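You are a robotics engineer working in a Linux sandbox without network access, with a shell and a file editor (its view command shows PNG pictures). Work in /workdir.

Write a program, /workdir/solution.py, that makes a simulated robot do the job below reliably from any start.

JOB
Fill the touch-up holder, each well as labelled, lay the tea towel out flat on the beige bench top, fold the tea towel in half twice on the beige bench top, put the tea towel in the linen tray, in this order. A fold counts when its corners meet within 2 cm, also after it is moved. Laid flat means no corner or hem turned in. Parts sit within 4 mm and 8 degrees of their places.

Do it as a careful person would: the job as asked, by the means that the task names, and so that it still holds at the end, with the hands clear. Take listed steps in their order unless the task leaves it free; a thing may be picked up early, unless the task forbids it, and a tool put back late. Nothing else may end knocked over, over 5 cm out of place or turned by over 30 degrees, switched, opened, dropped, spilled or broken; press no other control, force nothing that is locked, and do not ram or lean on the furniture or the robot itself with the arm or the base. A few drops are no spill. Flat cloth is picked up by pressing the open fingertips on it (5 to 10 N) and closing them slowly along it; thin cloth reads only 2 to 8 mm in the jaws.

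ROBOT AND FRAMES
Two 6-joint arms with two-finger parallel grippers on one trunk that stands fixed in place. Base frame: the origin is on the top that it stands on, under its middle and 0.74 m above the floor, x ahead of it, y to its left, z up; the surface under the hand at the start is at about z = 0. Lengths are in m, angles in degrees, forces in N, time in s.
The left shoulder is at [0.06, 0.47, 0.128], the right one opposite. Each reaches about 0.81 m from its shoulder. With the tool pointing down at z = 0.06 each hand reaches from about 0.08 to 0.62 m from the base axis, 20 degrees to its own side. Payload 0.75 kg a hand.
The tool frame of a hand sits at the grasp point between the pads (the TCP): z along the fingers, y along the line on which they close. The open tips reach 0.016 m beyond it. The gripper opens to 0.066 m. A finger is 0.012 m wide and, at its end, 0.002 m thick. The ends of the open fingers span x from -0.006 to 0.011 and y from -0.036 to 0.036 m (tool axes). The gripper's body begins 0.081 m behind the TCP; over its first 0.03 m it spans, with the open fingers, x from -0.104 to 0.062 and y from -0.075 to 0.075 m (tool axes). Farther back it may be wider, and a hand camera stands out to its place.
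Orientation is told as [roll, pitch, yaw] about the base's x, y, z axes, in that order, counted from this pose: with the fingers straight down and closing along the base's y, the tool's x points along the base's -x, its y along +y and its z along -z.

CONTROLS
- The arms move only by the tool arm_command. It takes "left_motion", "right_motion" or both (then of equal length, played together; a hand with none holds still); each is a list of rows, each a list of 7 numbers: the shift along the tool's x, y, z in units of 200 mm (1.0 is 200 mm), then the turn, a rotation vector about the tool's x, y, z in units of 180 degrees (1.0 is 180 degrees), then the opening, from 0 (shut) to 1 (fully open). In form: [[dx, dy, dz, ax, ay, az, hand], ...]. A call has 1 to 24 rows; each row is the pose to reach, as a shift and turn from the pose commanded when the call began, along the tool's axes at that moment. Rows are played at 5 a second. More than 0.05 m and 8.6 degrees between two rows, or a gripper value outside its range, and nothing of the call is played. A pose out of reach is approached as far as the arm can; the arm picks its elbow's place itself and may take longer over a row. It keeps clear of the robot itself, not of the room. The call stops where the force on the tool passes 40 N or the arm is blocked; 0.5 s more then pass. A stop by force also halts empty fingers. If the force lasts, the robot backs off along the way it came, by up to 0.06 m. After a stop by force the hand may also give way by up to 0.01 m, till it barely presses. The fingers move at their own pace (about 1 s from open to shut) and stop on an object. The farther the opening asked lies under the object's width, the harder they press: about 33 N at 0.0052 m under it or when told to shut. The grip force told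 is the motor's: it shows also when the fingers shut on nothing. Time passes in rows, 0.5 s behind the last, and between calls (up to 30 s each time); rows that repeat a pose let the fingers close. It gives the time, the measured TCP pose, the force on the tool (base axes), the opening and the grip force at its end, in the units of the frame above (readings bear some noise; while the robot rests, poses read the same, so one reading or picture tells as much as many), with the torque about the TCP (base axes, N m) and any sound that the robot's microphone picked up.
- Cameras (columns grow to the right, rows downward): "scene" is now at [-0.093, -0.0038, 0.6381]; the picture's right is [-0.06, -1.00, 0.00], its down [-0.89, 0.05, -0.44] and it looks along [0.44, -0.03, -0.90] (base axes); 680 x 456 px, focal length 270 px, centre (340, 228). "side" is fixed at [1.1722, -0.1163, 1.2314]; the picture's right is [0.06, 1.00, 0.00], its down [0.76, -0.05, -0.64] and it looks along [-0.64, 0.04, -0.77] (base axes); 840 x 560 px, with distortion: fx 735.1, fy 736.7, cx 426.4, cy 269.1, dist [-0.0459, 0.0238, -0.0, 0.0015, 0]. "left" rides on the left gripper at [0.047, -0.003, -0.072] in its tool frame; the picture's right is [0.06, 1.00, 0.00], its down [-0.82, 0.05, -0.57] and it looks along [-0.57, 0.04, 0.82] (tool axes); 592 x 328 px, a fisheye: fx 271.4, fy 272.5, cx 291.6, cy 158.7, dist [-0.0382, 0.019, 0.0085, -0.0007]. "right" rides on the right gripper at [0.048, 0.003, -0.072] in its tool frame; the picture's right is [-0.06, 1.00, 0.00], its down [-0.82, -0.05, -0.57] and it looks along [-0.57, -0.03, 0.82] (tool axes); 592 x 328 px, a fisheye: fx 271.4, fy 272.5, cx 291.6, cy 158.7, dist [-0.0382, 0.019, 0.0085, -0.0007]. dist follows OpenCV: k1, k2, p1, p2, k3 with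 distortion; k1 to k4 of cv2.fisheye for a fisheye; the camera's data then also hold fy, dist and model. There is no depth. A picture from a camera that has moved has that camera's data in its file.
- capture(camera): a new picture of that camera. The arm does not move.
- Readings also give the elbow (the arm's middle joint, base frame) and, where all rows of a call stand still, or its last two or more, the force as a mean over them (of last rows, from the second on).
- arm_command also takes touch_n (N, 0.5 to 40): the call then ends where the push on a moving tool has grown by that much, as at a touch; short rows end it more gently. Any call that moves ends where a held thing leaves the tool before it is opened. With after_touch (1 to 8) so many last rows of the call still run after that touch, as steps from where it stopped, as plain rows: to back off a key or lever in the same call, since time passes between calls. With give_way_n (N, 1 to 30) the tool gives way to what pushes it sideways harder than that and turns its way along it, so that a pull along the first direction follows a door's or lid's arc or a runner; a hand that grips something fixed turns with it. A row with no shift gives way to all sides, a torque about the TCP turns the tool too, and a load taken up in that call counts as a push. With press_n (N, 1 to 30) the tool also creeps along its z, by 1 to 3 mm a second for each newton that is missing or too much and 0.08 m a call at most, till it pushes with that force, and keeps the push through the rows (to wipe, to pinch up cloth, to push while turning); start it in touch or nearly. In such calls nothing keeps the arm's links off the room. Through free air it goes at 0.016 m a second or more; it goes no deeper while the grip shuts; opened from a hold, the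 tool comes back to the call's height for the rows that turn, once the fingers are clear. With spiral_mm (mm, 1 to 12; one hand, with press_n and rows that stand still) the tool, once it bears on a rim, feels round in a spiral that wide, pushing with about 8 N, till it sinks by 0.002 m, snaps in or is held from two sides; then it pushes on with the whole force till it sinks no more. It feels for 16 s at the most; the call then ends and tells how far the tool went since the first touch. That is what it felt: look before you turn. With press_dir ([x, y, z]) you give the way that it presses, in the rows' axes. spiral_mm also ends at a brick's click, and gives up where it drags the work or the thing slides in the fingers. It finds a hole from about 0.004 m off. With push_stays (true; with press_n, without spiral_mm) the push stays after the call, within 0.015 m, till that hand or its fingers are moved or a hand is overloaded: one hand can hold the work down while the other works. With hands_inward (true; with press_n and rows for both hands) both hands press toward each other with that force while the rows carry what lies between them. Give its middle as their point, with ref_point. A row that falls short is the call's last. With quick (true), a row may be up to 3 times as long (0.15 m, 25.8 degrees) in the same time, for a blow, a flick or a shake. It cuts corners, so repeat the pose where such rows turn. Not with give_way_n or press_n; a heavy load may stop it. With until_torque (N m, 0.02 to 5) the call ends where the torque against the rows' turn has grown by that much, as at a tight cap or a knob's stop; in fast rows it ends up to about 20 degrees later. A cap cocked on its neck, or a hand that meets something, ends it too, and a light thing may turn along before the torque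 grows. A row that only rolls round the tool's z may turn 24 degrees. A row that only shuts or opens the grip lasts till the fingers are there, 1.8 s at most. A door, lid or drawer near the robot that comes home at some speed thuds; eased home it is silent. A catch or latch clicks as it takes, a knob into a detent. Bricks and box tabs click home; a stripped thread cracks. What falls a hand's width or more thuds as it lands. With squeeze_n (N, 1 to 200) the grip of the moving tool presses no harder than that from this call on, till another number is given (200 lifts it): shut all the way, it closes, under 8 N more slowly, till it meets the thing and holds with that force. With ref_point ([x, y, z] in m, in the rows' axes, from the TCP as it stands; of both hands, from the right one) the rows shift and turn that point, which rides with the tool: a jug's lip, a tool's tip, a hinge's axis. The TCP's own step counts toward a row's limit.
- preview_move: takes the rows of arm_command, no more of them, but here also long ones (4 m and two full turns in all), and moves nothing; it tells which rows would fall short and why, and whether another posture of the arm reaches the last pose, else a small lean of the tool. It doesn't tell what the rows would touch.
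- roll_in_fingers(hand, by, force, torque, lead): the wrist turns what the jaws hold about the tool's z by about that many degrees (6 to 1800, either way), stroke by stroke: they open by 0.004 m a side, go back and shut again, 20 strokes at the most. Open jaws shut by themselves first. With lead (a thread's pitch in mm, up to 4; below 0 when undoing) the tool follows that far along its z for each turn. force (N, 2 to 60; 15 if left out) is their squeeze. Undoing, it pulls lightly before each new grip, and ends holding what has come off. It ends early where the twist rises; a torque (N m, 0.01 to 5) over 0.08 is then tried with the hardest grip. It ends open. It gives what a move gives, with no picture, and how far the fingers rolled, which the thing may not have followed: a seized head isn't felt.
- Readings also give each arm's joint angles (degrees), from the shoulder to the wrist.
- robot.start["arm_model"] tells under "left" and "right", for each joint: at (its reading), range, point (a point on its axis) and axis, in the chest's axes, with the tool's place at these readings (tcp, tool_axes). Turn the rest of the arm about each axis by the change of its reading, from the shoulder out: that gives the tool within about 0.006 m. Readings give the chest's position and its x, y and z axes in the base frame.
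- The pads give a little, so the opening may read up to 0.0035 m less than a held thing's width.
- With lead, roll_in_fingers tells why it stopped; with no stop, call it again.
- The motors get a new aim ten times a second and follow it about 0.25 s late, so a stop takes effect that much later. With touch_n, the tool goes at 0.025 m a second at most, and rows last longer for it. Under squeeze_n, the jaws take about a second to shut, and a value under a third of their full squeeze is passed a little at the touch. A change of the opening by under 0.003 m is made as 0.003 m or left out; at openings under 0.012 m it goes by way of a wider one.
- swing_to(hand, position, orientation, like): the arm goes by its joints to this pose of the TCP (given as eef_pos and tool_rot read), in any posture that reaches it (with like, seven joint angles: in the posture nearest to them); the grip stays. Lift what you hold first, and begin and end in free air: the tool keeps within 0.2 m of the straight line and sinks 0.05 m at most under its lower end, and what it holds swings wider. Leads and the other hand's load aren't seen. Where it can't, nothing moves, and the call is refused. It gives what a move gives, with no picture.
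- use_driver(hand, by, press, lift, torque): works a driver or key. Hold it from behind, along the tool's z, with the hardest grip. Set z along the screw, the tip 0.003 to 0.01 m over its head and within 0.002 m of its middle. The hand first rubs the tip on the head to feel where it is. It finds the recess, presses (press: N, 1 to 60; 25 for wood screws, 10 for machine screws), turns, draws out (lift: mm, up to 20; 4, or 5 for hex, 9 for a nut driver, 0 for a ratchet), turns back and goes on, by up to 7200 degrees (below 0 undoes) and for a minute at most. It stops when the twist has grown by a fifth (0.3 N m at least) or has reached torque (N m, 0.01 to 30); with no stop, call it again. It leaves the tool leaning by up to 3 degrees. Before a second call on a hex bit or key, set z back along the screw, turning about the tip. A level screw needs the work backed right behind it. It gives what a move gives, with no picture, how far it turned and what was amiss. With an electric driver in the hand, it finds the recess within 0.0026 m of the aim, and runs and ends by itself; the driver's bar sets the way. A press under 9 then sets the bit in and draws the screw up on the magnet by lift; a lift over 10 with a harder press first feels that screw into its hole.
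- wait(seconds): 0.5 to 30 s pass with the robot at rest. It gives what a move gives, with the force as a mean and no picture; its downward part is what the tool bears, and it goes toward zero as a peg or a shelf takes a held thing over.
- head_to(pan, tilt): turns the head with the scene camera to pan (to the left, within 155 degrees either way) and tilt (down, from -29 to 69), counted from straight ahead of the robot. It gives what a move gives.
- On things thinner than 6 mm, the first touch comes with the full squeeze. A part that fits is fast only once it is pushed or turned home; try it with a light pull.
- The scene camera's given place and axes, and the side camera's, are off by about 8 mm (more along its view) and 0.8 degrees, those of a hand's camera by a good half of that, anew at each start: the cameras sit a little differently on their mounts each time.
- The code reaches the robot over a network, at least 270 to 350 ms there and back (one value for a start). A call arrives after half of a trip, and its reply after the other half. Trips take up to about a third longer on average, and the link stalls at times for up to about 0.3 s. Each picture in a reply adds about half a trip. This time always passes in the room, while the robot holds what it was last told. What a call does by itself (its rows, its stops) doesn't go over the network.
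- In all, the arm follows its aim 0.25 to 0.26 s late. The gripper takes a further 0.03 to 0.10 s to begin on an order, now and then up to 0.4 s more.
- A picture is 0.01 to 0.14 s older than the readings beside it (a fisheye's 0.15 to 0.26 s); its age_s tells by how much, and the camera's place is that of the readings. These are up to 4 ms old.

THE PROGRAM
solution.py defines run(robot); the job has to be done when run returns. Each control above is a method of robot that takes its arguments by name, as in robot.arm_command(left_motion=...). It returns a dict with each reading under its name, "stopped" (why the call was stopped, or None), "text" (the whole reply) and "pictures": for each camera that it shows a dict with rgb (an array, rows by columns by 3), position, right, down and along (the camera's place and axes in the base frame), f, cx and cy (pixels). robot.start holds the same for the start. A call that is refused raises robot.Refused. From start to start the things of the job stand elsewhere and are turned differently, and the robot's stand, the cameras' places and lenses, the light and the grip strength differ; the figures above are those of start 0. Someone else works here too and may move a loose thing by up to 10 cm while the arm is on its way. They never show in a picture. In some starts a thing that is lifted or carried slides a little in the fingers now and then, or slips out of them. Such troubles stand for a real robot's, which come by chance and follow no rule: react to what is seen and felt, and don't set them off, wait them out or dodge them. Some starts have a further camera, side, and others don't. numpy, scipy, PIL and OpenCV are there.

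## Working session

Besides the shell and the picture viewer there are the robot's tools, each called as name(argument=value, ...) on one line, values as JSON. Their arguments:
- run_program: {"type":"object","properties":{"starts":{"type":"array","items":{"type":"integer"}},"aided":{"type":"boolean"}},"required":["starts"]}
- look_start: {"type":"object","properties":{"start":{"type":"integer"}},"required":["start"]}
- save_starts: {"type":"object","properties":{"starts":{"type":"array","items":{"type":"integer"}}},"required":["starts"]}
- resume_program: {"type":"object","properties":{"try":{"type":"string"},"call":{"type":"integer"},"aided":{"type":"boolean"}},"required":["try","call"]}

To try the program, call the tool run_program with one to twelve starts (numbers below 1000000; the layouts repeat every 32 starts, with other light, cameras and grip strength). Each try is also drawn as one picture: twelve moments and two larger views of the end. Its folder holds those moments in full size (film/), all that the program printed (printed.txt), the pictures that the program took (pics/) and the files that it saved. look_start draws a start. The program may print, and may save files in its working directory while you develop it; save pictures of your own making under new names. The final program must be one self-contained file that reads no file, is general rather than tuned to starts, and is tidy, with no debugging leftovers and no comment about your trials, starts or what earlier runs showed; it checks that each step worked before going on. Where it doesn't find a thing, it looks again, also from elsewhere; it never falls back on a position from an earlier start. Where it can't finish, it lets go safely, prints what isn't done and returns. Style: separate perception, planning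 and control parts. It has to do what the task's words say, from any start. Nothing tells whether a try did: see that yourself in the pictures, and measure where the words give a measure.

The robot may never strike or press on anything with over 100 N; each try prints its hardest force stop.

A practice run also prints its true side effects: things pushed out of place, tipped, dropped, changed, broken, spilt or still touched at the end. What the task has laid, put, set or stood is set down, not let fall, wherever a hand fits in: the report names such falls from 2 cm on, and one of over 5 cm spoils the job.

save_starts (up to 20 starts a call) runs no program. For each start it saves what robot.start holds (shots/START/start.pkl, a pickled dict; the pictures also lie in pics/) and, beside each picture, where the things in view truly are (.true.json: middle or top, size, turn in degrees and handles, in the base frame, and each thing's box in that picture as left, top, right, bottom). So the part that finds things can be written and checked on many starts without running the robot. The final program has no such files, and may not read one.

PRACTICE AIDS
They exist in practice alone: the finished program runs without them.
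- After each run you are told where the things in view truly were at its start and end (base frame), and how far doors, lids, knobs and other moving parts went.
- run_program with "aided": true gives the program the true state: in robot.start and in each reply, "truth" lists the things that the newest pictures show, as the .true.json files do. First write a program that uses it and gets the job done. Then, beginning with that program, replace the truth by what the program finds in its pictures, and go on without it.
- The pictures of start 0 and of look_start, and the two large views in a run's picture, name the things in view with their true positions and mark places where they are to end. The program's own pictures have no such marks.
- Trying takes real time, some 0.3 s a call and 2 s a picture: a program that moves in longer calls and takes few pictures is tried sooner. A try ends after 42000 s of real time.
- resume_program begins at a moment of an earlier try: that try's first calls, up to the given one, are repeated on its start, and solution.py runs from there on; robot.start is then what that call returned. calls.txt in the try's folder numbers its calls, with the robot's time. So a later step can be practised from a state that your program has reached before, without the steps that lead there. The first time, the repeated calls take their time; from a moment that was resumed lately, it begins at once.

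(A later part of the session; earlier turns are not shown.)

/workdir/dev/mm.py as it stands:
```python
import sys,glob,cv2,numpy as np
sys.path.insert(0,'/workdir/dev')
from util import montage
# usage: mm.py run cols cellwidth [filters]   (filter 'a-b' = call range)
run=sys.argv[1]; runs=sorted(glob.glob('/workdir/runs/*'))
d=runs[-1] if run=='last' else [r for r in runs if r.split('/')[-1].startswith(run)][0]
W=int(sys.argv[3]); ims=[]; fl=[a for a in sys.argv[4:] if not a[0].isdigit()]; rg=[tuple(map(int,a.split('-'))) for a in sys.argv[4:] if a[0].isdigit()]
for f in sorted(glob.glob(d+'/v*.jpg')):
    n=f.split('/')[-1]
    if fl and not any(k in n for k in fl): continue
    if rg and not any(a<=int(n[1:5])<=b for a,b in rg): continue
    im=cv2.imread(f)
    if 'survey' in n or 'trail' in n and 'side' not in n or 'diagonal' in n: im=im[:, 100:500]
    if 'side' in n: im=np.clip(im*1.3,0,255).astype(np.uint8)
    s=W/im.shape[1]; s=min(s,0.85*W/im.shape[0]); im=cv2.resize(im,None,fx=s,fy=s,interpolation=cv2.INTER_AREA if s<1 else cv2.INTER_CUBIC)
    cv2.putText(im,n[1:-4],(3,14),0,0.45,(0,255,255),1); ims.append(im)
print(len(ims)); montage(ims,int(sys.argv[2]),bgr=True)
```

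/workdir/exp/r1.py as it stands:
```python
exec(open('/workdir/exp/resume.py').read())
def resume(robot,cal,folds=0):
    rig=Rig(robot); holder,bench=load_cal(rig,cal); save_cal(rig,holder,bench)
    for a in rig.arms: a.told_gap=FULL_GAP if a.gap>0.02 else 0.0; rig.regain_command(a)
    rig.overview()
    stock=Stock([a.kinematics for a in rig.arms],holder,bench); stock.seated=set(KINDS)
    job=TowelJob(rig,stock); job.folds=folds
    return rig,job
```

resume_program(try="runs/031_start0", call=371, aided=true)

```text
start 0: the program ran to its end; ended at 1441 s after 352 calls; force stops 0; side effects: none; picture: runs/057_start0/film.png
truly, at the start (base frame, m): cleaner bottle middle [0.035, 0.133, 0.053], turned -175.0 degrees; swab tube middle [0.122, 0.154, 0.043], turned -133.0 degrees; cavity paint pot middle [0.221, 0.215, 0.03], turned 92.0 degrees; primer pot middle [0.304, 0.379, 0.03], turned -76.0 degrees; thinner bottle middle [0.389, 0.181, 0.04], turned 47.0 degrees; polish jar middle [0.181, 0.385, 0.028], turned 116.0 degrees; grease pot middle [0.268, 0.461, 0.028], turned -78.0 degrees; brush tube middle [0.024, 0.278, 0.043], turned 170.0 degrees; sanding paste pot middle [0.326, 0.313, 0.028], turned -26.0 degrees; tea towel middle [0.434, -0.061, 0.021], its own corners [[0.446, -0.108, 0.002], [0.314, -0.132, 0.01], [0.495, 0.01, 0.03], [0.559, -0.116, 0.001]], 22% lying open; beige bench top top [0.26, -0.02, 0.0], turned 90.0 degrees; tray top [0.41, -0.415, 0.004], turned 90.0 degrees; touch-up holder middle [0.475, 0.32, 0.016], turned 90.0 degrees; linen tray middle [0.41, -0.415, 0.015], turned 90.0 degrees
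truly, at the end (base frame, m): cleaner bottle middle [0.403, 0.261, 0.059], turned -161.0 degrees; swab tube middle [0.402, 0.322, 0.049], turned -78.0 degrees; cavity paint pot middle [0.402, 0.383, 0.036], turned 136.0 degrees; primer pot middle [0.464, 0.262, 0.036], turned -83.0 degrees; thinner bottle middle [0.463, 0.321, 0.046], turned 38.0 degrees; polish jar middle [0.465, 0.382, 0.034], turned 139.0 degrees; grease pot middle [0.525, 0.261, 0.034], turned -100.0 degrees; brush tube middle [0.526, 0.321, 0.049], turned -106.0 degrees; sanding paste pot middle [0.526, 0.382, 0.034], turned -5.0 degrees; tea towel middle [0.23, -0.045, 0.001], its own corners [[0.092, -0.257, 0.001], [0.375, -0.25, 0.005], [0.363, 0.173, 0.005], [0.081, 0.147, 0.001]], 99% lying open; beige bench top top [0.26, -0.02, 0.0], turned 90.0 degrees; tray top [0.41, -0.415, 0.004], turned 90.0 degrees; linen tray middle [0.41, -0.415, 0.015], turned 90.0 degrees; touch-up holder middle [0.469, 0.322, 0.016], turned 90.0 degrees; steel parts dish middle [0.12, 0.81, 0.191], turned 90.0 degrees
END the towel is not laid flat and folded
```

```bash
cd /workdir/runs/057_start0 && grep -v "stopped in row 1 \|   lay \|   level\|  tray \[\|holder" log.txt | cut -c1-260
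```

```text
[4 690] STEP folds 0 TRUE [[160, -235, 1], [444, -228, 4], [447, 193, 1], [159, 196, 2]] 01 284 32 288 03 431 12 421 02 515 13 511 open 1.0 top 0.012
[4 690]   head size [438. 304.] shortfall 18 area 0.130 [ 0.302 -0.021] lane -0.038
[6 695]   corner 1 1 corner 3 off [ 3. -1.] z 2 angle 95
[6 695]   corner 1 -1 corner 2 off [-4. -1.] z 1 angle 108
[8 698]   corner -1 1 corner 0 off [-0.  2.] z 1 angle 111
[8 698]   corner -1 -1 corner 1 off [-4.  0.] z 4 angle 110
[8 698] inspect TRUE [[160, -235, 1], [444, -228, 4], [447, 193, 1], [159, 196, 2]] 01 284 32 288 03 431 12 421 02 515 13 511 open 1.0 top 0.012
[8 698]   short [ 7. 15. 15. 14.] angles [ 95. 111. 110. 108.]
[8 698]    fold plan (14, 45) [ 0.21   -0.0378] [array([  0., -90.]), array([ 0., 90.])] room [np.float64(0.024), np.float64(0.024)] margin [np.float64(0.62), np.float64(0.53)]
[11 703]   line left [ 6.5 -5. ]
[12 703]   line right [-9.3 -7.7]
[12 703]   true ends [array([-6. , -3.8]), array([-7. ,  6.8])]
[14 708]    touch left miss 2.3 [ 2.3 -2.4 -0.9]
[18 714]    touch left miss 0.5 [ 0.5 -3.3 -0.5]
[24 724]    touch right miss -0.0 [0.  0.5 1.9]
[28 738]   shut [0.0021, 0.0141]
[29 740]    stopped: stopped in row 3 (right hand): the held thing left the tool; the commanded pose is now the measured one
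[31 742]   gaps [0.0019, 0.0]
[39 756] TROUBLE the fold's line was not pinched
[40 756] trouble TRUE [[176, -222, 1], [445, -205, 4], [427, 215, 1], [163, 208, 2]] 01 270 32 264 03 430 12 420 02 504 13 500 open 0.95 top 0.018
[44 766] STEP folds 0 TRUE [[176, -222, 1], [445, -205, 4], [427, 215, 1], [163, 208, 2]] 01 270 32 264 03 430 12 420 02 504 13 500 open 0.95 top 0.018
[44 766]   head size [437. 298.] shortfall 20 area 0.124 [ 0.3009 -0.0065] lane -0.038
[46 771]   corner 1 1 corner 3 off [ 2. -1.] z 2 angle 94
[46 771]   corner 1 -1 corner 2 off [-4. -2.] z 1 angle 106
[48 776]   corner -1 1 corner 0 off [-1.  1.] z 1 angle 109
[48 776]   corner -1 -1 corner 1 off [-4. -0.] z 4 angle 107
[48 776] inspect TRUE [[176, -222, 1], [445, -205, 4], [427, 215, 1], [163, 208, 2]] 01 270 32 264 03 430 12 420 02 504 13 500 open 0.95 top 0.018
[48 776]   short [ 7. 28. 16. 37.] angles [ 94. 109. 107. 106.]
[50 784]   hems [(np.float64(0.015), -1, 'corner 3 off [ 2. -1.] z 2', 'corner 0 off [-1.  1.] z 1'), (np.float64(0.023), 1, 'corner 2 off [-4. -2.] z 1', 'corner 1 off [-4. -0.] z 4')]
[52 788]   tip left [0.1639 0.2079] angle 98 corner 3 off [ 1. -0.] z 2 head corner 3 off [ 2. -1.] z 2
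[60 807]   TAKE left Pinch(inset=0.035, gap=0.05, press=6) gap 0.0025 lean 0
[62 812]   tip right [ 0.1563 -0.2025] angle 108 corner 0 off [-1. -2.] z 1 head corner 0 off [ 18. -20.] z 1
[75 838]   TAKE right Pinch(inset=0.035, gap=0.05, press=6) gap 0.0025 lean 0
[80 847]    pull [0.349 0.354 0.357] [16.4 21.6 28.1] 0.0025 0.0025
[81 847] hem TRUE [[494, -218, 307], [509, -244, 88], [513, 179, 92], [486, 148, 295]] 01 221 32 207 03 366 12 423 02 452 13 444 open 0.22 top 0.329
[88 860] laid TRUE [[141, -218, 37], [372, -241, 4], [370, 180, 1], [131, 155, 38]] 01 234 32 243 03 373 12 421 02 461 13 465 open 0.88 top 0.067
[93 876] STEP folds 0 TRUE [[87, -248, 1], [371, -242, 4], [370, 180, 1], [122, 150, 1]] 01 284 32 250 03 400 12 422 02 513 13 464 open 0.97 top 0.02
[93 876]   head size [438. 298.] shortfall 37 area 0.127 [ 0.227 -0.037] lane -0.038
[95 881]   corner 1 1 corner 3 off [-17.   2.] z 1 angle 152
[95 881]   corner 1 -1 corner 2 off [-5. -1.] z 1 angle 108
[97 886]   corner -1 1 corner 0 off [0. 0.] z 1 angle 115
[97 886]   corner -1 -1 corner 1 off [-4. -1.] z 4 angle 111
[97 886] inspect TRUE [[87, -248, 1], [371, -242, 4], [370, 180, 1], [122, 150, 1]] 01 284 32 250 03 400 12 422 02 513 13 464 open 0.97 top 0.02
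[97 886]   short [34. 15. 14. 34.] angles [152. 115. 111. 108.]
[99 894]   hems [(np.float64(0.024), 1, 'corner 2 off [-5. -1.] z 1', 'corner 1 off [-4. -1.] z 4'), (np.float64(0.069), -1, 'corner 3 off [-17.   2.] z 1', 'corner 0 off [0. 0.] z 1')]
[101 897]   tip left [0.3671 0.1811] angle 106 corner 2 off [-3.  1.] z 1 head corner 2 off [-5. -1.] z 1
[108 916]   TAKE left Pinch(inset=0.035, gap=0.05, press=6) gap 0.0025 lean 0
[110 918]   tip right [ 0.3802 -0.2208] angle 111 corner 1 off [-3.  0.] z 4 head corner 1 off [-16. -22.] z 4
[121 942]   TAKE right Pinch(inset=0.035, gap=0.05, press=6) gap 0.0025 lean 0
[127 952]    pull [0.345 0.353 0.36  0.367] [15.8 18.  21.4 24.5] 0.0025 0.0033
[128 952] hem TRUE [[96, -244, 79], [137, -221, 307], [129, 154, 302], [109, 168, 98]] 01 233 32 205 03 413 12 375 02 457 13 442 open 0.17 top 0.351
[135 965] laid TRUE [[231, -245, 1], [479, -220, 14], [463, 154, 24], [232, 177, 1]] 01 250 32 233 03 422 12 374 02 462 13 468 open 0.91 top 0.059
[140 977] STEP folds 0 TRUE [[229, -249, 1], [517, -251, 3], [524, 172, 4], [235, 175, 1]] 01 288 32 289 03 424 12 423 02 514 13 511 open 1.0 top 0.011
[140 977]   head size [441. 302.] shortfall 13 area 0.130 [ 0.3719 -0.0397] lane -0.038
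[142 982]   corner 1 1 corner 3 off [3. 0.] z 1 angle 107
[142 982]   corner 1 -1 corner 2 off [-5. -0.] z 4 angle 102
[144 986]   corner -1 1 corner 0 off [-1.  2.] z 1 angle 115
[144 986]   corner -1 -1 corner 1 off [-4.  1.] z 3 angle 103
[144 986] inspect TRUE [[229, -249, 1], [517, -251, 3], [524, 172, 4], [235, 175, 1]] 01 288 32 289 03 424 12 423 02 514 13 511 open 1.0 top 0.011
[144 986]   short [12. 10. 13. 13.] angles [107. 115. 103. 102.]
[144 986]    fold plan (14, 45) [ 0.21   -0.0378] [array([  0., -91.]), array([ 0., 89.])] room [np.float64(0.017), np.float64(0.024)] margin [np.float64(0.62), np.float64(0.53)]
[147 992]   line left [ 3.5 -8. ]
[148 992]   line right [-6.5 -5. ]
[148 992]   true ends [array([-2.6, -7.9]), array([-3.5,  4. ])]
[150 996]    touch left miss 1.2 [ 1.1 -1.8 -0.7]
[154 1003]    touch right miss -1.9 [1.9 2.5 2.1]
[158 1009]    touch right miss -0.0 [0.  0.3 2.4]
[161 1022]    stopped: stopped in row 9 (right hand): the held thing left the tool; the commanded pose is now the measured one
[162 1024]   shut [0.0, 0.0022]
[165 1028]   gaps [0.0, 0.0022]
[173 1042] TROUBLE the fold's line was not pinched
[174 1042] trouble TRUE [[252, -260, 1], [505, -258, 3], [515, 170, 5], [231, 165, 1]] 01 253 32 284 03 426 12 428 02 504 13 504 open 0.95 top 0.019
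[178 1052] STEP folds 0 TRUE [[252, -260, 1], [505, -258, 3], [515, 170, 5], [231, 165, 1]] 01 253 32 284 03 426 12 428 02 504 13 504 open 0.95 top 0.019
[178 1052]   head size [440. 296.] shortfall 21 area 0.125 [ 0.37  -0.044] lane -0.038
[180 1057]   corner 1 1 corner 3 off [ 3. -0.] z 1 angle 108
[180 1057]   corner 1 -1 corner 2 off [-3. -1.] z 5 angle 107
[182 1062]   corner -1 1 corner 0 off [-2.  1.] z 1 angle 117
[182 1062]   corner -1 -1 corner 1 off [-4.  1.] z 3 angle 107
[182 1062] inspect TRUE [[252, -260, 1], [505, -258, 3], [515, 170, 5], [231, 165, 1]] 01 253 32 284 03 426 12 428 02 504 13 504 open 0.95 top 0.019
[182 1062]   short [11. 44.  9. 17.] angles [108. 117. 107. 107.]
[184 1070]   hems [(np.float64(0.024), -1, 'corner 3 off [ 3. -0.] z 1', 'corner 0 off [-2.  1.] z 1'), (np.float64(0.016), 1, 'corner 2 off [-3. -1.] z 5', 'corner 1 off [-4.  1.] z 3')]
[186 1075]   tip left [0.2322 0.1651] angle 109 corner 3 off [1. 0.] z 1 head corner 3 off [ 3. -0.] z 1
[194 1094]   TAKE left Pinch(inset=0.035, gap=0.05, press=6) gap 0.0024 lean 0
[196 1098]   tip right [ 0.2261 -0.2483] angle 110 corner 0 off [-1. -0.] z 1 head corner 0 off [ 23. -11.] z 1
[206 1119]   TAKE right Pinch(inset=0.035, gap=0.05, press=6) gap 0.0033 lean 0
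[211 1128]    pull [0.345 0.349 0.351] [19.2 25.7 32.9] 0.0024 0.0025
[212 1128] hem TRUE [[494, -205, 293], [506, -254, 85], [538, 171, 74], [493, 140, 281]] 01 214 32 214 03 345 12 426 02 437 13 440 open 0.22 top 0.322
[219 1142] laid TRUE [[140, -205, 22], [375, -239, 4], [376, 182, 5], [134, 153, 25]] 01 238 32 245 03 358 12 421 02 454 13 461 open 0.9 top 0.058
[224 1156] STEP folds 0 TRUE [[82, -228, 1], [374, -238, 4], [379, 186, 4], [101, 190, 1]] 01 292 32 278 03 418 12 424 02 510 13 508 open 0.99 top 0.015
[224 1156]   head size [441. 300.] shortfall 17 area 0.129 [ 0.2284 -0.0243] lane -0.038
[226 1162]   corner 1 1 corner 3 off [ 1. -3.] z 1 angle 108
[226 1162]   corner 1 -1 corner 2 off [-4. -1.] z 4 angle 104
[228 1166]   corner -1 1 corner 0 off [ 1. -1.] z 1 angle 113
[228 1166]   corner -1 -1 corner 1 off [-4. -0.] z 4 angle 107
[228 1166] inspect TRUE [[82, -228, 1], [374, -238, 4], [379, 186, 4], [101, 190, 1]] 01 292 32 278 03 418 12 424 02 510 13 508 open 0.99 top 0.015
[228 1166]   short [18.  8. 12. 22.] angles [108. 113. 107. 104.]
[230 1174]   hems [(np.float64(0.017), 1, 'corner 2 off [-4. -1.] z 4', 'corner 1 off [-4. -0.] z 4'), (np.float64(0.029), -1, 'corner 3 off [ 1. -3.] z 1', 'corner 0 off [ 1. -1.] z 1')]
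[232 1177]   tip left [0.3769 0.1864] angle 106 corner 2 off [-2.  0.] z 4 head corner 2 off [-4. -1.] z 4
[240 1206]   TAKE left Pinch(inset=0.035, gap=0.05, press=6) gap 0.0025 lean 0
[242 1209]   tip right [ 0.3797 -0.2191] angle 102 corner 1 off [-3. -0.] z 4 head corner 1 off [-13. -19.] z 4
[249 1228]   TAKE right Pinch(inset=0.035, gap=0.05, press=6) gap 0.0025 lean 0
[254 1238]    pull [0.348 0.355 0.36 ] [16.6 20.5 25.4] 0.0025 0.0025
[255 1238] hem TRUE [[69, -243, 93], [132, -222, 314], [126, 150, 299], [112, 172, 92]] 01 231 32 209 03 417 12 372 02 447 13 453 open 0.19 top 0.345
[262 1251] laid TRUE [[232, -249, 1], [471, -221, 25], [465, 151, 19], [234, 175, 1]] 01 242 32 233 03 424 12 372 02 463 13 462 open 0.9 top 0.057
[267 1262] STEP folds 0 TRUE [[231, -251, 1], [514, -250, 2], [522, 170, 6], [236, 174, 1]] 01 283 32 286 03 425 12 420 02 512 13 507 open 1.0 top 0.014
[267 1262]   head size [442. 302.] shortfall 18 area 0.130 [ 0.373 -0.041] lane -0.038
[269 1268]   corner 1 1 corner 3 off [ 1. -1.] z 1 angle 112
[269 1268]   corner 1 -1 corner 2 off [-3. -1.] z 6 angle 107
[271 1272]   corner -1 1 corner 0 off [-1.  1.] z 1 angle 114
[271 1272]   corner -1 -1 corner 1 off [-5.  0.] z 2 angle 107
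[271 1272] inspect TRUE [[231, -251, 1], [514, -250, 2], [522, 170, 6], [236, 174, 1]] 01 283 32 286 03 425 12 420 02 512 13 507 open 1.0 top 0.014
[271 1272]   short [12. 16. 16. 13.] angles [112. 114. 107. 107.]
[271 1272]    fold plan (14, 45) [ 0.21   -0.0378] [array([  0., -91.]), array([ 0., 89.])] room [np.float64(0.02), np.float64(0.024)] margin [np.float64(0.62), np.float64(0.53)]
[274 1277]   line left [ 4. -9.]
[275 1277]   line right [-11.2  -6.1]
[275 1277]   true ends [array([-3.2, -7.8]), array([-7.8,  5.9])]
[277 1282]    touch left miss 0.6 [ 0.6 -1.4 -0.8]
[283 1291]    touch right miss -3.9 [4.  4.5 2.3]
[287 1297]    touch right miss 0.9 [-0.9  0.9  2.4]
[292 1310]   shut [0.0, 0.0022]
[295 1314]   gaps [0.0, 0.0022]
[303 1328] TROUBLE the fold's line was not pinched
[304 1328] trouble TRUE [[243, -262, 1], [508, -262, 2], [520, 162, 5], [244, 160, 1]] 01 265 32 276 03 422 12 424 02 506 13 498 open 0.97 top 0.013
[308 1338] STEP folds 0 TRUE [[243, -262, 1], [508, -262, 2], [520, 162, 5], [244, 160, 1]] 01 265 32 276 03 422 12 424 02 506 13 498 open 0.97 top 0.013
[308 1338]   head size [442. 300.] shortfall 24 area 0.127 [ 0.376 -0.051] lane -0.038
[310 1343]   corner 1 1 corner 3 off [ 2. -1.] z 1 angle 113
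[310 1343]   corner 1 -1 corner 2 off [-3. -1.] z 5 angle 104
[312 1347]   corner -1 1 corner 0 off [-1.  1.] z 1 angle 111
[312 1347]   corner -1 -1 corner 1 off [-4.  1.] z 2 angle 112
[312 1347] inspect TRUE [[243, -262, 1], [508, -262, 2], [520, 162, 5], [244, 160, 1]] 01 265 32 276 03 422 12 424 02 506 13 498 open 0.97 top 0.013
[312 1347]   short [15. 33. 13. 23.] angles [113. 111. 112. 104.]
[314 1355]   hems [(np.float64(0.027), -1, 'corner 3 off [ 2. -1.] z 1', 'corner 0 off [-1.  1.] z 1'), (np.float64(0.021), 1, 'corner 2 off [-3. -1.] z 5', 'corner 1 off [-4.  1.] z 2')]
[316 1360]   tip left [0.2441 0.1604] angle 109 corner 3 off [0. 0.] z 1 head corner 3 off [ 2. -1.] z 1
[324 1376]   TAKE left Pinch(inset=0.035, gap=0.05, press=6) gap 0.0025 lean 0
[326 1381]   tip right [ 0.2319 -0.2551] angle 105 corner 0 off [-1. -1.] z 1 head corner 0 off [ 9. -7.] z 1
[335 1403]   TAKE right Pinch(inset=0.035, gap=0.05, press=6) gap 0.0025 lean 0
[340 1412]    pull [0.346 0.349 0.352] [18.5 24.7 31.6] 0.0025 0.0025
[341 1412] hem TRUE [[494, -215, 304], [505, -252, 85], [528, 169, 68], [492, 138, 278]] 01 222 32 215 03 354 12 422 02 452 13 435 open 0.22 top 0.324
[348 1426] laid TRUE [[144, -223, 21], [377, -241, 5], [378, 178, 5], [138, 151, 23]] 01 234 32 242 03 374 12 419 02 465 13 459 open 0.9 top 0.055
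```

```bash
cd /workdir/runs/057_start0 && grep -n "level\|touch \|shut\|gaps" log.txt | sed -n 1,200p | cut -c1-260 | awk -F'[][ ]' '{print}' | grep -E "\[(1[0-9]|2[0-9]|3[01]|15[0-9]|16[0-9]|27[0-9]|28[0-9]|29[0-9]) " ; ls /workdir/exp; ls /workdir/runs | tail -30
```

```text
17:[14 708]    touch left miss 2.3 [ 2.3 -2.4 -0.9]
19:[18 714]    touch left miss 0.5 [ 0.5 -3.3 -0.5]
20:[22 720]    level left 1.54/1.48/11 -0.05/-1.32/5 0.52/1.19/10 0.43/-0.16/6 at [0.3109 0.1794 0.0004]
22:[24 724]    touch right miss -0.0 [0.  0.5 1.9]
23:[27 729]    level right -0.47/-1.31/10 0.03/1.29/4 0.03/-0.16/9 at [ 0.3096 -0.2235  0.0027]
24:[28 738]   shut [0.0021, 0.0141]
26:[31 742]   gaps [0.0019, 0.0]
104:[150 996]    touch left miss 1.2 [ 1.1 -1.8 -0.7]
105:[152 1000]    level left 0.83/1.66/8 0.44/0.19/5 at [0.3839 0.1642 0.0004]
107:[154 1003]    touch right miss -1.9 [1.9 2.5 2.1]
109:[158 1009]    touch right miss -0.0 [0.  0.3 2.4]
110:[160 1012]    level right -1.39/-1.04/14 0.20/0.24/6 at [ 0.3753 -0.2395  0.0031]
112:[162 1024]   shut [0.0, 0.0022]
113:[165 1028]   gaps [0.0, 0.0022]
190:[277 1282]    touch left miss 0.6 [ 0.6 -1.4 -0.8]
191:[281 1288]    level left 0.74/1.71/7 -0.08/-2.25/2 0.50/1.61/10 0.41/-0.34/4 at [0.3837 0.1631 0.0001]
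193:[283 1291]    touch right miss -3.9 [4.  4.5 2.3]
195:[287 1297]    touch right miss 0.9 [-0.9  0.9  2.4]
196:[291 1303]    level right -1.38/-0.95/12 0.21/1.15/6 -0.19/-0.91/9 -0.19/-0.15/9 at [ 0.3801 -0.2406  0.0031]
197:[292 1310]   shut [0.0, 0.0022]
198:[295 1314]   gaps [0.0, 0.0022]
common.py
e1.py
e10.py
e11.py
e12.py
e13.py
e14.py
e15.py
e16.py
e17.py
e18.py
e19.py
e2.py
e20.py
e21.py
e22.py
e23.py
e24.py
e25.py
e26.py
e27.py
e28.py
e29.py
e3.py
e30.py
e31.py
e32.py
e33.py
e34.py
e35.py
e36.py
e37.py
e38.py
e4.py
e5.py
e6.py
e7.py
e8.py
e9.py
r1.py
r2.py
resume.py
tw.py
tw2.py
tw3.py
tw4.py
tw5.py
tw6.py
tw7.py
tw8.py
tw9.py
028_start0
029_start0
030_start0
031_start0
032_start0
033_start0
034_start0
035_start0
036_start0
037_start0
038_start0
039_start0
040_start0
041_start0
042_start0
043_start0
044_start0
045_start0
046_start0
047_start0
048_start0
049_start0
050_start0
051_start0
052_start0
053_start0
054_start0
055_start0
056_start0
057_start0
```

```bash
cd /workdir/runs; for r in 03[2-9]* 04[0-8]*; do echo == $r; grep -h "shut\|gaps\|GAP" $r/log.txt | head -5 | cut -c1-200; done; ls 043_start0 | head -30
```

```text
== 032_start0
== 033_start0
== 034_start0
== 035_start0
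== 036_start0
== 037_start0
== 038_start0
[19 717]    gaps 0.0 0.0019
== 039_start0
== 040_start0
[27 728]    gaps 0.0024 0.0024
== 041_start0
[27 732]    gaps 0.0027 0.0021
[89 838]    gaps 0.0 0.0
== 042_start0
[27 732]    gaps 0.0025 0.0022
== 043_start0
[24 724]    gaps 0.0024 0.0019
[87 836]    gaps 0.0033 0.0025
== 044_start0
== 045_start0
[44 758]    gaps 0.0025 0.0021
[98 860]    gaps 0.0053 0.004
== 046_start0
== 047_start0
== 048_start0
cal.pkl
calls.txt
d0019_f1touch.pkl
d0026_f1pinched.pkl
d0037_f1down.pkl
d0041_f1free.pkl
d0082_f2touch.pkl
d0089_f2pinched.pkl
d0137_f2down.pkl
d0141_f2free.pkl
film
film.png
log.txt
pics
printed.txt
solution.py
v0019_f1touch.jpg
v0026_f1pinched.jpg
v0033_f1hang.jpg
v0035_f1down.jpg
v0037_f1down.jpg
v0041_f1free.jpg
v0042_f1free.jpg
v0046_f1.jpg
v0064_turned.jpg
v0082_f2touch.jpg
v0089_f2pinched.jpg
v0096_f2hang.jpg
v0135_f2down.jpg
v0137_f2down.jpg
```

```bash
cd /workdir/runs; head -40 045_start0/log.txt | cut -c1-220; echo; sed -n '/^def fold/,$p' 045_start0/solution.py | head -150; ls -la ../exp/tw*.py; grep -n "exec(open" 045_start0/solution.py
```

```text
[3 0] start corners [[160, -235, 1], [444, -228, 4], [447, 193, 1], [159, 196, 2]] sides [284. 421. 288. 431.] open 1.0 top 0.012
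[3 0]    plan right [ 0.424  -0.2084] dev/lean/roll [ 0.  0. 10.] room 0.036 apart 0.223
[3 0]    route room 0.066 apart 0.210
[7 696]    stopped: stopped in row 1 (right hand): the force on the tool changed by as much as was asked; the commanded pose now lies on the row's line, as far along as the tool got
[9 699]    level right 0.16/0.56/5 -0.04/0.24/8 at [ 0.4236 -0.208   0.0032]
[12 704]    plan left [0.427  0.1734] dev/lean/roll [ 0. -5. -7.] room 0.011 apart 0.218
[12 704]    route room 0.021 apart 0.221
[16 710]    stopped: stopped in row 1 (left hand): the force on the tool changed by as much as was asked; the commanded pose now lies on the row's line, as far along as the tool got
[18 713]    level left 0.03/-1.08/9 0.23/-0.15/4 at [0.4293 0.1719 0.0006]
[24 725] ironed corners [[166, -230, 1], [459, -231, 5], [462, 204, 1], [169, 201, 2]] sides [293. 435. 293. 431.] open 0.99 top 0.007
[25 725] ironed SPREAD 01 293 32 293 03 431 12 435 02 525 13 520 [[-148, -216, 1], [145, -217, 5], [148, 218, 1], [-145, 215, 2]] top 0.007
[26 725]    options left [0.3154 0.1885] 5
[26 725]    options right [ 0.3126 -0.2165] 7
[26 725]    options left [ 0.3126 -0.2165] 0
[26 725]    options right [0.3154 0.1885] 0
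[26 725]    plan cost 0.08 apart 0.250 [0.603 0.036 0.021] [0.531 0.052 0.021] [array([  0., -90.]), array([ 0., 90.])]
[26 725]    route room 0.038 apart 0.535
[27 731]    route room 0.072 apart 0.243
[30 738]    stopped: stopped in row 1 (left hand): the force on the tool changed by as much as was asked; the commanded pose now lies on the row's line, as far along as the tool got
[32 741]    level left 0.57/1.27/7 0.36/-0.23/6 at [0.3187 0.1844 0.0004]
[34 745]    stopped: stopped in row 1 (right hand): the force on the tool changed by as much as was asked; the commanded pose now lies on the row's line, as far along as the tool got
[37 749]    level right -0.47/-1.13/8 -0.18/0.86/5 -0.17/-0.05/10 at [ 0.3135 -0.2155  0.003 ]
[40 753]    closed [(0.0025, array([ 2. , -4. ,  0.5])), (0.0021, array([1. , 1.6, 2.7]))]
[41 753]   after pinch corners [[22, -6, 0], [-17, -4, 0], [-16, -2, 0], [19, -1, 0]] sides [254. 437. 258. 436.] open 0.88 top 0.019
[44 758]    gaps 0.0025 0.0021
[49 767]    pull [0.402 0.405 0.409 0.412] [ 3.6  6.4  8.9 11.7]
[50 767] f1hang SPREAD 01 22 32 18 03 432 12 436 02 437 13 431 [[-11, -218, 25], [11, -216, 20], [9, 220, 20], [-9, 214, 15]] top 0.162
[52 767]    tips [0.4438 0.1745 0.1446] [ 0.4433 -0.2377  0.148 ]
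[53 773]    tips [0.2107 0.1754 0.0096] [ 0.2082 -0.2382  0.0116]
[54 773] f1down SPREAD 01 5 32 4 03 431 12 436 02 435 13 432 [[-3, -216, 4], [-1, -217, 9], [2, 219, 3], [2, 215, 1]] top 0.024
[62 788] f1 SPREAD 01 4 32 4 03 428 12 432 02 432 13 428 [[-1, -215, 3], [2, -215, 7], [-1, 217, 3], [-1, 213, 1]] top 0.009
[62 788]    route room 0.087 apart 0.457
[63 794]    route room 0.093 apart 0.176
[66 800]    stopped: stopped in row 1 (left hand): the force on the tool changed by as much as was asked; the commanded pose now lies on the row's line, as far along as the tool got
[68 804]    stopped: stopped in row 1 (right hand): the force on the tool changed by as much as was asked; the commanded pose now lies on the row's line, as far along as the tool got
[68 804]    slide 1 [array([240., 121.,  -0.]), array([ 301., -187.,    3.])] dist 0.3144 apart 0.177 room [np.float64(0.108), np.float64(0.08)] [np.float64(1.8), np.float64(3.1)]
[69 806]    slide 2 [array([213., 109.,  -1.]), array([ 345., -173.,    4.])] dist 0.3110 apart 0.178 room [np.float64(0.073), np.float64(0.096)] [np.float64(4.5), np.float64(4.2)]
[70 808]    slide 3 [array([180.,  92.,  -1.]), array([ 390., -148.,    4.])] dist 0.3196 apart 0.172 room [np.float64(0.052), np.float64(0.126)] [np.float64(2.3), np.float64(3.2)]
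[71 810]    slide 4 [array([163.,  62.,  -1.]), array([ 427., -116.,    4.])] dist 0.3184 apart 0.149 room [np.float64(0.026), np.float64(0.158)] [np.float64(3.7), np.float64(4.3)]
[72 811]    slide 5 [array([151.,  27.,  -2.]), array([454., -78.,   5.])] dist 0.3202 apart 0.113 room [np.float64(0.043), np.float64(0.177)] [np.float64(3.3), np.float64(3.5)]

-rw-r--r-- 1 agent agent  6059 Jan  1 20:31 ../exp/tw.py
-rw-r--r-- 1 agent agent 16432 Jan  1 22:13 ../exp/tw2.py
-rw-r--r-- 1 agent agent  5737 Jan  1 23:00 ../exp/tw3.py
-rw-r--r-- 1 agent agent 10640 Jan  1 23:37 ../exp/tw4.py
-rw-r--r-- 1 agent agent  4781 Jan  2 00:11 ../exp/tw5.py
-rw-r--r-- 1 agent agent  7926 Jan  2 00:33 ../exp/tw6.py
-rw-r--r-- 1 agent agent  4851 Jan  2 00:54 ../exp/tw7.py
-rw-r--r-- 1 agent agent  4596 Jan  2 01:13 ../exp/tw8.py
-rw-r--r-- 1 agent agent  5476 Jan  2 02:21 ../exp/tw9.py
1664:exec(open('/workdir/exp/tw8.py').read())
```

```bash
cd /workdir; cat exp/tw9.py | head -120; python3 dev/mm.py 057 4 340 line trouble 1-180
```

```text
exec(open('/workdir/exp/tw8.py').read())
def release2(rig,n,gap=0.04):
    for a in rig.arms: rig.regain_command(a)
    rig.travel({a:[Pose(a.aim.p+0.010*UP,a.aim.R)] for a in rig.arms},speed=0.01,gap=gap)
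    rig.travel({a:[Pose(a.aim.p-0.035*a.aim.R[:,2]+at(0.008*n,0),a.aim.R),Pose(a.aim.p-0.08*a.aim.R[:,2]+0.03*UP,a.aim.R)] for a in rig.arms},speed=0.05)
def spine_from_above(rig,a,guess,n,name):
    K=a.kinematics; R=pointing_down(heading(n)-np.pi/2 if abs(wrap(heading(n)-np.pi/2-K.azimuth(guess)))<np.pi/2 else heading(n)+np.pi/2)
    g=looking_at(at(guess,0.0),R,0.17); s=lifted(K,a.aim,0.12); rig.move(a,s,*joint_way(K,s,raised(g,0.13)),g,gap=FULL_GAP,rest=2); rig.regain_command(a)
    v=rig.look(a); show(name,v.rgb[0:280,100:490]); ch,col,m=cloth_chart(v,guess,0.12,0.001,z=0.008); P=ch.places[largest_patch(m)]-guess
    s,t=P@n,P@left_of(n); front=np.array([s[abs(t-k)<0.004].max(initial=-1) for k in np.arange(-0.06,0.061,0.02)]); near=s>front[3]-0.04
    log('   spine front',(front*1000).round(),'sides',(t[near].min()*1000).round(),(t[near].max()*1000).round())
    return front
def tray_frames(tray,n,L,tilt,end=0.105):
    rim=tray.p[:2]-0.147*n; F=lambda s,z,t: Pose(at(rim+s*n,z),about_z(heading(n))@about_y(t))
    out=[F(-0.05,L+0.05,tilt),F(-0.045,L+0.016,tilt),F(0.02,L+0.008,tilt)]
    for ang,r in ((70,L-0.03),(55,L-0.045),(40,L-0.055),(25,L-0.04)): out.append(F(r*np.cos(np.radians(ang)),0.03+r*np.sin(np.radians(ang)),tilt))
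    return out+[F(L+0.01,0.045,tilt),F(0.147+end,0.016,tilt)]
def carry(rig,spot,n,V):
    a=rig.right; K=a.kinematics; gap=V['gap']; tilt=np.radians(V.get('tilt',0)); rig.capture('side'); c0=corners()
    yaw=heading(n)+np.pi/2; yaw+=np.pi*(abs(wrap(yaw-K.azimuth(spot)))>np.pi/2)
    base=Pose(at(spot,0),about_z(heading(n)))
    if V['mode']=='edge':
        g=tool_at(at(spot+(V['off']-gap/2)*n,0.003),pointing_down(yaw)); s=np.sign(g.R[:2,1]@n); guess=-s*np.arcsin(V.get('thick',0.004)/gap)
        g=pivoted(g,placed(g,FINGERTIP),np.r_[0,0,0,unit(np.cross(g.R[:,1],UP))*guess]); log('   guess',np.degrees(guess),np.degrees(tilt_of(g.R)))
        approach(rig,a,g,gap,0.12); touch(rig,a,g); level(rig,[a],V['press'],guess=guess); hshow(rig,a,'touch'); close_together(rig,[a],V['press'])
    else:
        R=pointing_down(yaw,tilt,heading(-n)); low=R[:,1]*np.sign(R[:2,1]@n)*gap/2; G=lambda s,z: tool_at(at(spot+s*n,z)-low,R)
        approach(rig,a,G(0.02,0.0),gap,0.12); touch(rig,a,G(0.02,0.0)); rig.grip([a],gap,rows=3,press_n=2,press_dir=down(a)); hshow(rig,a,'touch'); log('   low tip',tip(a)+low)
        v=(G(-V['deep'],0).p-a.pose.p)*[1,1,0]; press_drag(rig,{a:v},press=2,n=8); log('   low tip',tip(a)+low); hshow(rig,a,'under'); tell(rig,'  scooped',c0)
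        rig.play({a:[Pose(a.command.p+k/8*low,a.command.R) for k in range(1,9)]},{a:np.linspace(gap,0,9)[1:]}); rig.grip([a],0.0,rows=3)
    log('   closed',a.gap,tip(a)); tell(rig,'  after pinch',c0); hshow(rig,a,'closed')
    base=Pose(at(tip(a),0),about_z(heading(n))@about_y(tilt)); rel=relative(base,a.pose); rise(rig,a,0.03,rest=2); log('   gap',a.gap)
    def follow(frames,**kw): return rig.move(a,*[compose(f,rel) for f in frames],**kw)
    t2=np.radians(V.get('tilt2',20)); F=lambda p,t: Pose(np.array(p),about_z(heading(n))@about_y(t)); x,y=base.p[:2]
    follow(dense([raised(base,0.03),F([x+0.03,y,0.12],t2),F([x+0.09,y,0.20],t2),F([x+0.11,y-0.04,0.25],t2)]),speed=0.1,rest=4); shot(rig,'hang'); hshow(rig,a,'hang'); t=tip(a); log('   hang',((corners()-t)*1000).round().tolist())
    fr=tray_frames(ROOM.tray,np.array([-1.0,0]),V.get('L',0.2),t2)
    follow(dense([F([x+0.11,y-0.04,0.25],t2),fr[0]]),speed=0.12,rest=4)
    for f in fr[1:]:
        rig.home_in(a,compose(f,rel),speed=0.07); rig.capture('side'); t=tip(a); c=corners()
        log('     tip',(t*1000).round(),'corners x',(c[:,0]*1000).round(),'y',(c[:,1]*1000).round(),'z',(c[:,2]*1000).round())
        if f is fr[4]: wide(rig,'rim')
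    wide(rig,'down'); rig.move(a,Pose(a.aim.p+0.01*UP,a.aim.R),speed=0.01,gap=0.04); rig.move(a,Pose(a.aim.p-0.04*a.aim.R[:,2],a.aim.R),Pose(a.aim.p+0.12*UP,a.aim.R),speed=0.05)
    rig.move(a,tool_at([0.33,-0.2,0.16],a.aim.R)); wide(rig,'end')
def wide(rig,name):
    im=rig.capture('side').rgb[110:550,0:550]; show(name,im); spread(name)
def release3(rig,n,gap=0.04):
    for a in rig.arms: rig.regain_command(a)
    for a in rig.arms:
        b=rig.other(a); out=unit((tip(a)-tip(b))*[1,1,0])
        rig.move(a,Pose(a.aim.p+0.012*UP,a.aim.R),speed=0.01,gap=gap); hshow(rig,a,a.side+'open'); spread('open %.3f'%a.gap)
        rig.move(a,Pose(a.aim.p-0.02*a.aim.R[:,2]+0.015*out,a.aim.R),speed=0.03,rest=2); hshow(rig,a,a.side+'out'); log(tip(a),a.force)
        rig.move(a,Pose(a.aim.p-0.02*a.aim.R[:,2]+0.015*out,a.aim.R),speed=0.03,rest=2); hshow(rig,a,a.side+'out2'); log(tip(a),a.force); shot(rig,a.side+'out2')
def release3(rig,n,gap=0.04):
    for a in rig.arms: rig.regain_command(a)
    for a in rig.arms:
        b=rig.other(a); out=unit((tip(a)-tip(b))*[1,1,0])
        rig.move(a,Pose(a.aim.p+0.012*UP,a.aim.R),speed=0.01,gap=gap)
        rig.move(a,Pose(a.aim.p-0.04*a.aim.R[:,2]+0.03*out,a.aim.R),speed=0.04,rest=1)
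def shove(rig,a,p,v,press=3):
    g=hold_pose(a.kinematics,at(p,0.004),a.kinematics.azimuth(p)); approach(rig,a,g,0.0,0.12); touch(rig,a,g); log('   shove z',tip(a))
    press_drag(rig,{a:v},press=press,n=int(length(v)/0.012)+1); rise(rig,a)
def hshow(rig,a,name): show(name,rig.look(a).rgb[0:280,100:490])
6
```

```bash
cd /workdir; cat exp/tw8.py | cut -c1-330; sed -n '1660,$p' runs/045_start0/solution.py | cut -c1-330; grep -n "def close_together" -A8 exp/tw*.py | cut -c1-260
```

```text
exec(open('/workdir/exp/tw7.py').read())
import fcntl
def variant():
    with open('/workdir/tmp/queue.txt','r+') as f:
        fcntl.flock(f,fcntl.LOCK_EX); lines=f.read().splitlines(); f.seek(0); f.truncate(); f.write('\n'.join(lines[1:])+'\n')
    v=eval('dict(%s)'%lines[0]); log('VARIANT',lines[0]); return v
def hshow(rig,a,name): show(name,np.hstack([rig.look(b).rgb[0:280,100:490] for b in (a,rig.other(a))]))
def plan_one(a,spot,u,gap,half,end,n,tilt,z=0.0):
    K=a.kinematics; best=None; fr=lay_frames(end,n,half,tilt)
    for s in (1,-1):
        base=Pose(at(spot,z),about_z(heading(s*u))); frames=dense(lift_frames(base,half,fr[0])+fr[1:],0.08)
        for c,g in pinch_options(K,spot,u,gap,z):
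            route=[compose(f,relative(base,g)) for f in frames]; mg=min(K.margin(p) for p in route); q6=np.array([K.inverse(p)[5] for p in [g]+route])
            c+=0.1*length(turn_between(base.R,about_z(heading(n))))
            if mg>0.05 and np.abs(np.diff(q6)).max()<2 and (best is None or c<best[0]) and min(room_for(K,p,0.0) for p in route)>0.008: best=(c,g,base,fr,mg)
    if best is None: raise Trouble('no plan')
    log('   plan cost %.2f margin %.2f'%(best[0],best[4]),np.degrees([np.arccos(-best[1].R[2,2]),yaw_of(best[1].R)]).round()); return best[1:4]
def watch(rig,b,p,yaw=None,lean=0.9,far=0.22):
    K=b.kinematics; az=K.azimuth(p); g=looking_at(np.array(p),pointing_down(az if yaw is None else yaw,lean,az),far)
    rig.move(b,*joint_way(K,b.aim,g),gap=FULL_GAP)
def fold_one(rig,a,spot,u,half,end,n,name,gap=0.042,press=6,tilt=np.radians(45),z=0.002,squeeze=200):
    rig.capture('side'); c0=corners(); g,base,fr=plan_one(a,spot,u,gap,half,end,n,tilt,z)
    approach(rig,a,g,gap,0.15); touch(rig,a,g); level(rig,[a],press); hshow(rig,a,name+'touch'); close_together(rig,[a],press,squeeze)
    log('   closed',a.gap,((tip(a)-placed(g,FINGERTIP))*1000).round(1)); tell(rig,'  after pinch',c0); rel=relative(base,a.pose)
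    rise(rig,a,0.03,rest=2); log('   gap',a.gap)
    if a.gap<0.001: snap(rig,'missed'); raise Trouble('missed')
    def follow(frames,**kw): return rig.move(a,*[compose(f,rel) for f in frames],**kw)
    follow(dense(lift_frames(base,half,fr[0])[1:]),speed=0.1,rest=5); shot(rig,name+'hang'); hshow(rig,a,name+'hang'); log('   tip',tip(a))
    if LAY['trace']:
        for f in dense(fr,0.03):
            follow([f],speed=LAY['speed']); rig.capture('side'); t=tip(a); c=corners()
            log('     tip s,z',((t[:2]-end)@n*1000).round(),(t[2]*1000).round(),'corners behind',((t-c)[:,:2]@n*1000).round(),'aside',((t-c)[:,:2]@left_of(n)*1000).round(),'z',(c[:,2]*1000).round())
    else: follow(dense(fr),speed=LAY['speed'],rest=1)
    log('   tip',tip(a)); shot(rig,name+'down'); hshow(rig,a,name+'down')
    rig.move(a,Pose(a.aim.p+0.006*UP,a.aim.R),speed=0.01,gap=0.022)
    rig.move(a,Pose(a.aim.p+at(0.035*n,0.02),a.aim.R),Pose(a.aim.p+at(0.045*n,0.08),a.aim.R),speed=0.06); park(rig,a); shot(rig,name)
def strip(n):
    c=corners()[:,:2]; v=unit(c[3]+c[2]-c[0]-c[1]); f=left_of(v); f=f*np.sign(f@n); return c.mean(0),v,f
def level(rig,arms,press=6,most=7,guess=0.0):
    a=arms[0]; lo,hi=None,None; step=0.0; hist=[]; push=np.radians(0.35)
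    for k in range(most):
        c=a.command; axis=unit(np.cross(c.R[:,1],UP)); goal=pivoted(c,placed(c,FINGERTIP),np.r_[0,0,0,axis*step])
        rig.play({a:[goal]*3},{a:[a.told_gap]*3},press_n=press,press_dir=down(a),push_stays=True)
        axis=unit(np.cross(a.pose.R[:,1],UP)); tilt=tilt_of(a.pose.R); cop=-(torque(a)@axis)/max(a.force[2],3)/(a.gap/2)
        hist.append('%.2f/%.2f/%.0f'%(np.degrees(tilt),cop,a.force[2]))
        if abs(cop)<0.5 and a.force[2]>0.5*press and abs(tilt-guess)<0.02: break
        if a.force[2]<=0.5*press and abs(cop)<0.5: step=0.0; continue
        if cop>0: hi=tilt
        else: lo=tilt
        if lo is not None and hi is not None: step=-np.sign(cop)*np.clip(abs(hi-lo)/2,0.002,0.008)
        else: step=-np.sign(cop)*max((tilt-guess)*np.sign(cop)+0.5*push,push*(1+0.5*k))
    log('   level',a.side,*hist,'at',tip(a))
def peek(rig,a,p,name,lean=1.0,far=0.13,toward=None):
    K=a.kinematics; az=K.azimuth(p) if toward is None else toward
    for l in np.arange(lean,0,-0.05):
        g=looking_at(np.array(p,float),pointing_down(az,l,az),far)
        g=raised(g,g.p[2]+max(0,0.012-placed(g,hand_skin(0.066))[:,2].min()))
        if K.margin(g)>0.05 and room_for(K,g,0.066)>0.008: break
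    s=lifted(K,a.aim,0.12); e=raised(g,max(g.p[2],0.12))
    rig.move(a,s,*joint_way(K,s,e),g,gap=FULL_GAP,rest=2); show(name,rig.look(a).rgb[0:280,0:592]); rig.move(a,e)
            raise Trouble(f"the {kind.name} is not in its well")
        self.stock.seated.add(kind)


exec(open('/workdir/exp/tw8.py').read())
def run(robot):
    rig=setup(robot); L,R=rig.arms; LAY.update(hang_tilt=0.3)
    c=tell(rig,'start')
    for a,i in ((R,1),(L,2)): iron(rig,a,c[i,:2],bis(c,i))
    park(rig,L,R); c=tell(rig,'ironed')[:,:2]; shot(rig,'ironed')
    v=unit(c[3]-c[0]); f=-left_of(v); n=np.array([-1.0,0.0])
    fold(rig,[(c[3]+c[2])/2-0.014*v,(c[0]+c[1])/2+0.014*v],f,0.1475,np.array([0.21,-0.03]),n,'f1')
    m,v,f=strip(n); now=flat_pose(m+0.071*f,heading(v))
    slide(rig,now,flat_pose((0.31,-0.02),np.pi-0.001),{L:np.array([0.15,0.03]),R:np.array([-0.16,-0.03])}); park(rig,L,R); shot(rig,'turned')
    m,v,f=strip(np.array([0,-1.0])); c=corners()[:,:2]; hem=max((c[0]+c[3])/2,(c[1]+c[2])/2,key=lambda p:p@f); LAY.update(hang_tilt=1.0,shallow=0.13,dip=0.04,drag=0.015,trace=1)
    fold(rig,[hem+0.012*f,m+(0.142-0.012)*f],v,0.2175,np.array([0.178,-0.01]),n,"f2",z=0.002,tilt=np.radians(30),gap=0.048,press=8)
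    c=corners().mean(0); peek(rig,L,[0.30,c[1],0.01],'peekL'); park(rig,L); peek(rig,R,[0.22,c[1]-0.1,0.01],'peekR'); park(rig,R)
exp/tw5.py:29:def close_together(rig,arms,press=7,squeeze=200,step=0.004):
exp/tw5.py-30-    for _ in range(5):
exp/tw5.py-31-        n=max(1,int(max(a.gap for a in arms)/step))
exp/tw5.py-32-        if not rig.grip(arms,0.0,rows=n,press_n=press,squeeze_n=squeeze): break
exp/tw5.py-33-def mlift(rig,spots,u,half,shift,name,gap=0.042,press=7,squeeze=200,drag=0.03,lean=None):
exp/tw5.py-34-    L,R=rig.arms; rig.capture('side'); c0=corners(); G={}
exp/tw5.py-35-    for a in rig.arms:
exp/tw5.py-36-        G[a]=plan_pinch(rig,a,spots[a],u,gap); approach(rig,a,G[a],gap,0.15)
exp/tw5.py-37-    for a in rig.arms: touch(rig,a,G[a]); level(rig,[a],press)
```

View /workdir/tmp/a.png

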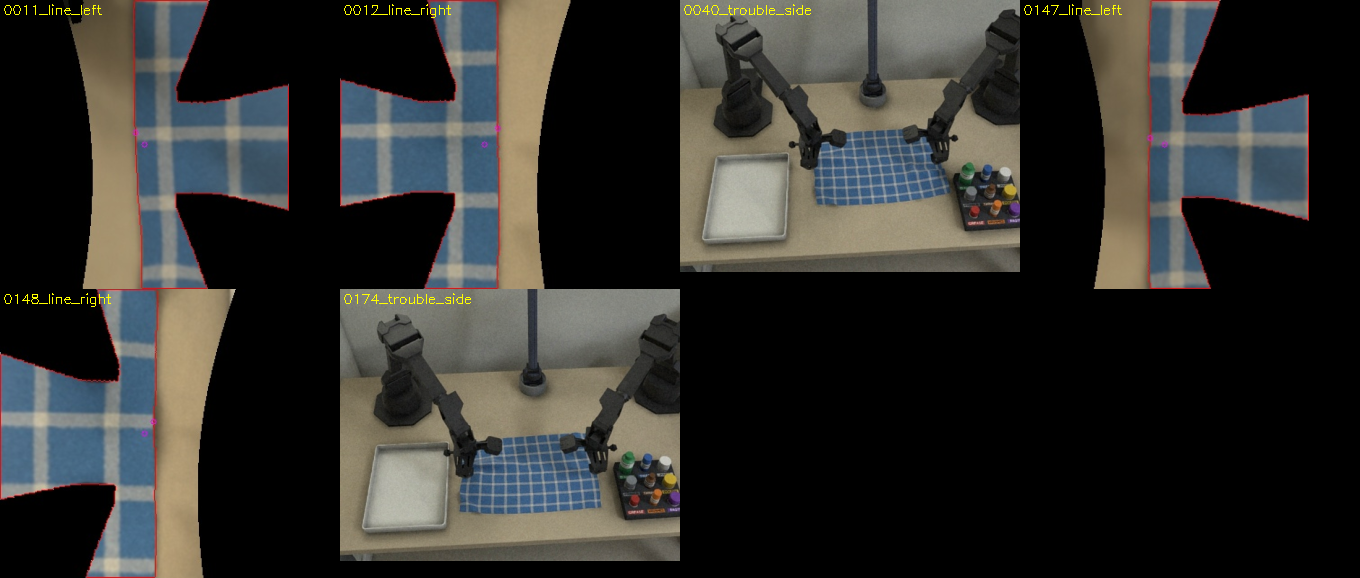

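```bash
cd /workdir; python3 dev/mm.py 057 4 300 corner 140-146 224-230; grep -n squeeze src/*.py
```

```text
8
src/51_fill.py:206:        rig.grip([arm], 0.0, squeeze_n=200)
```

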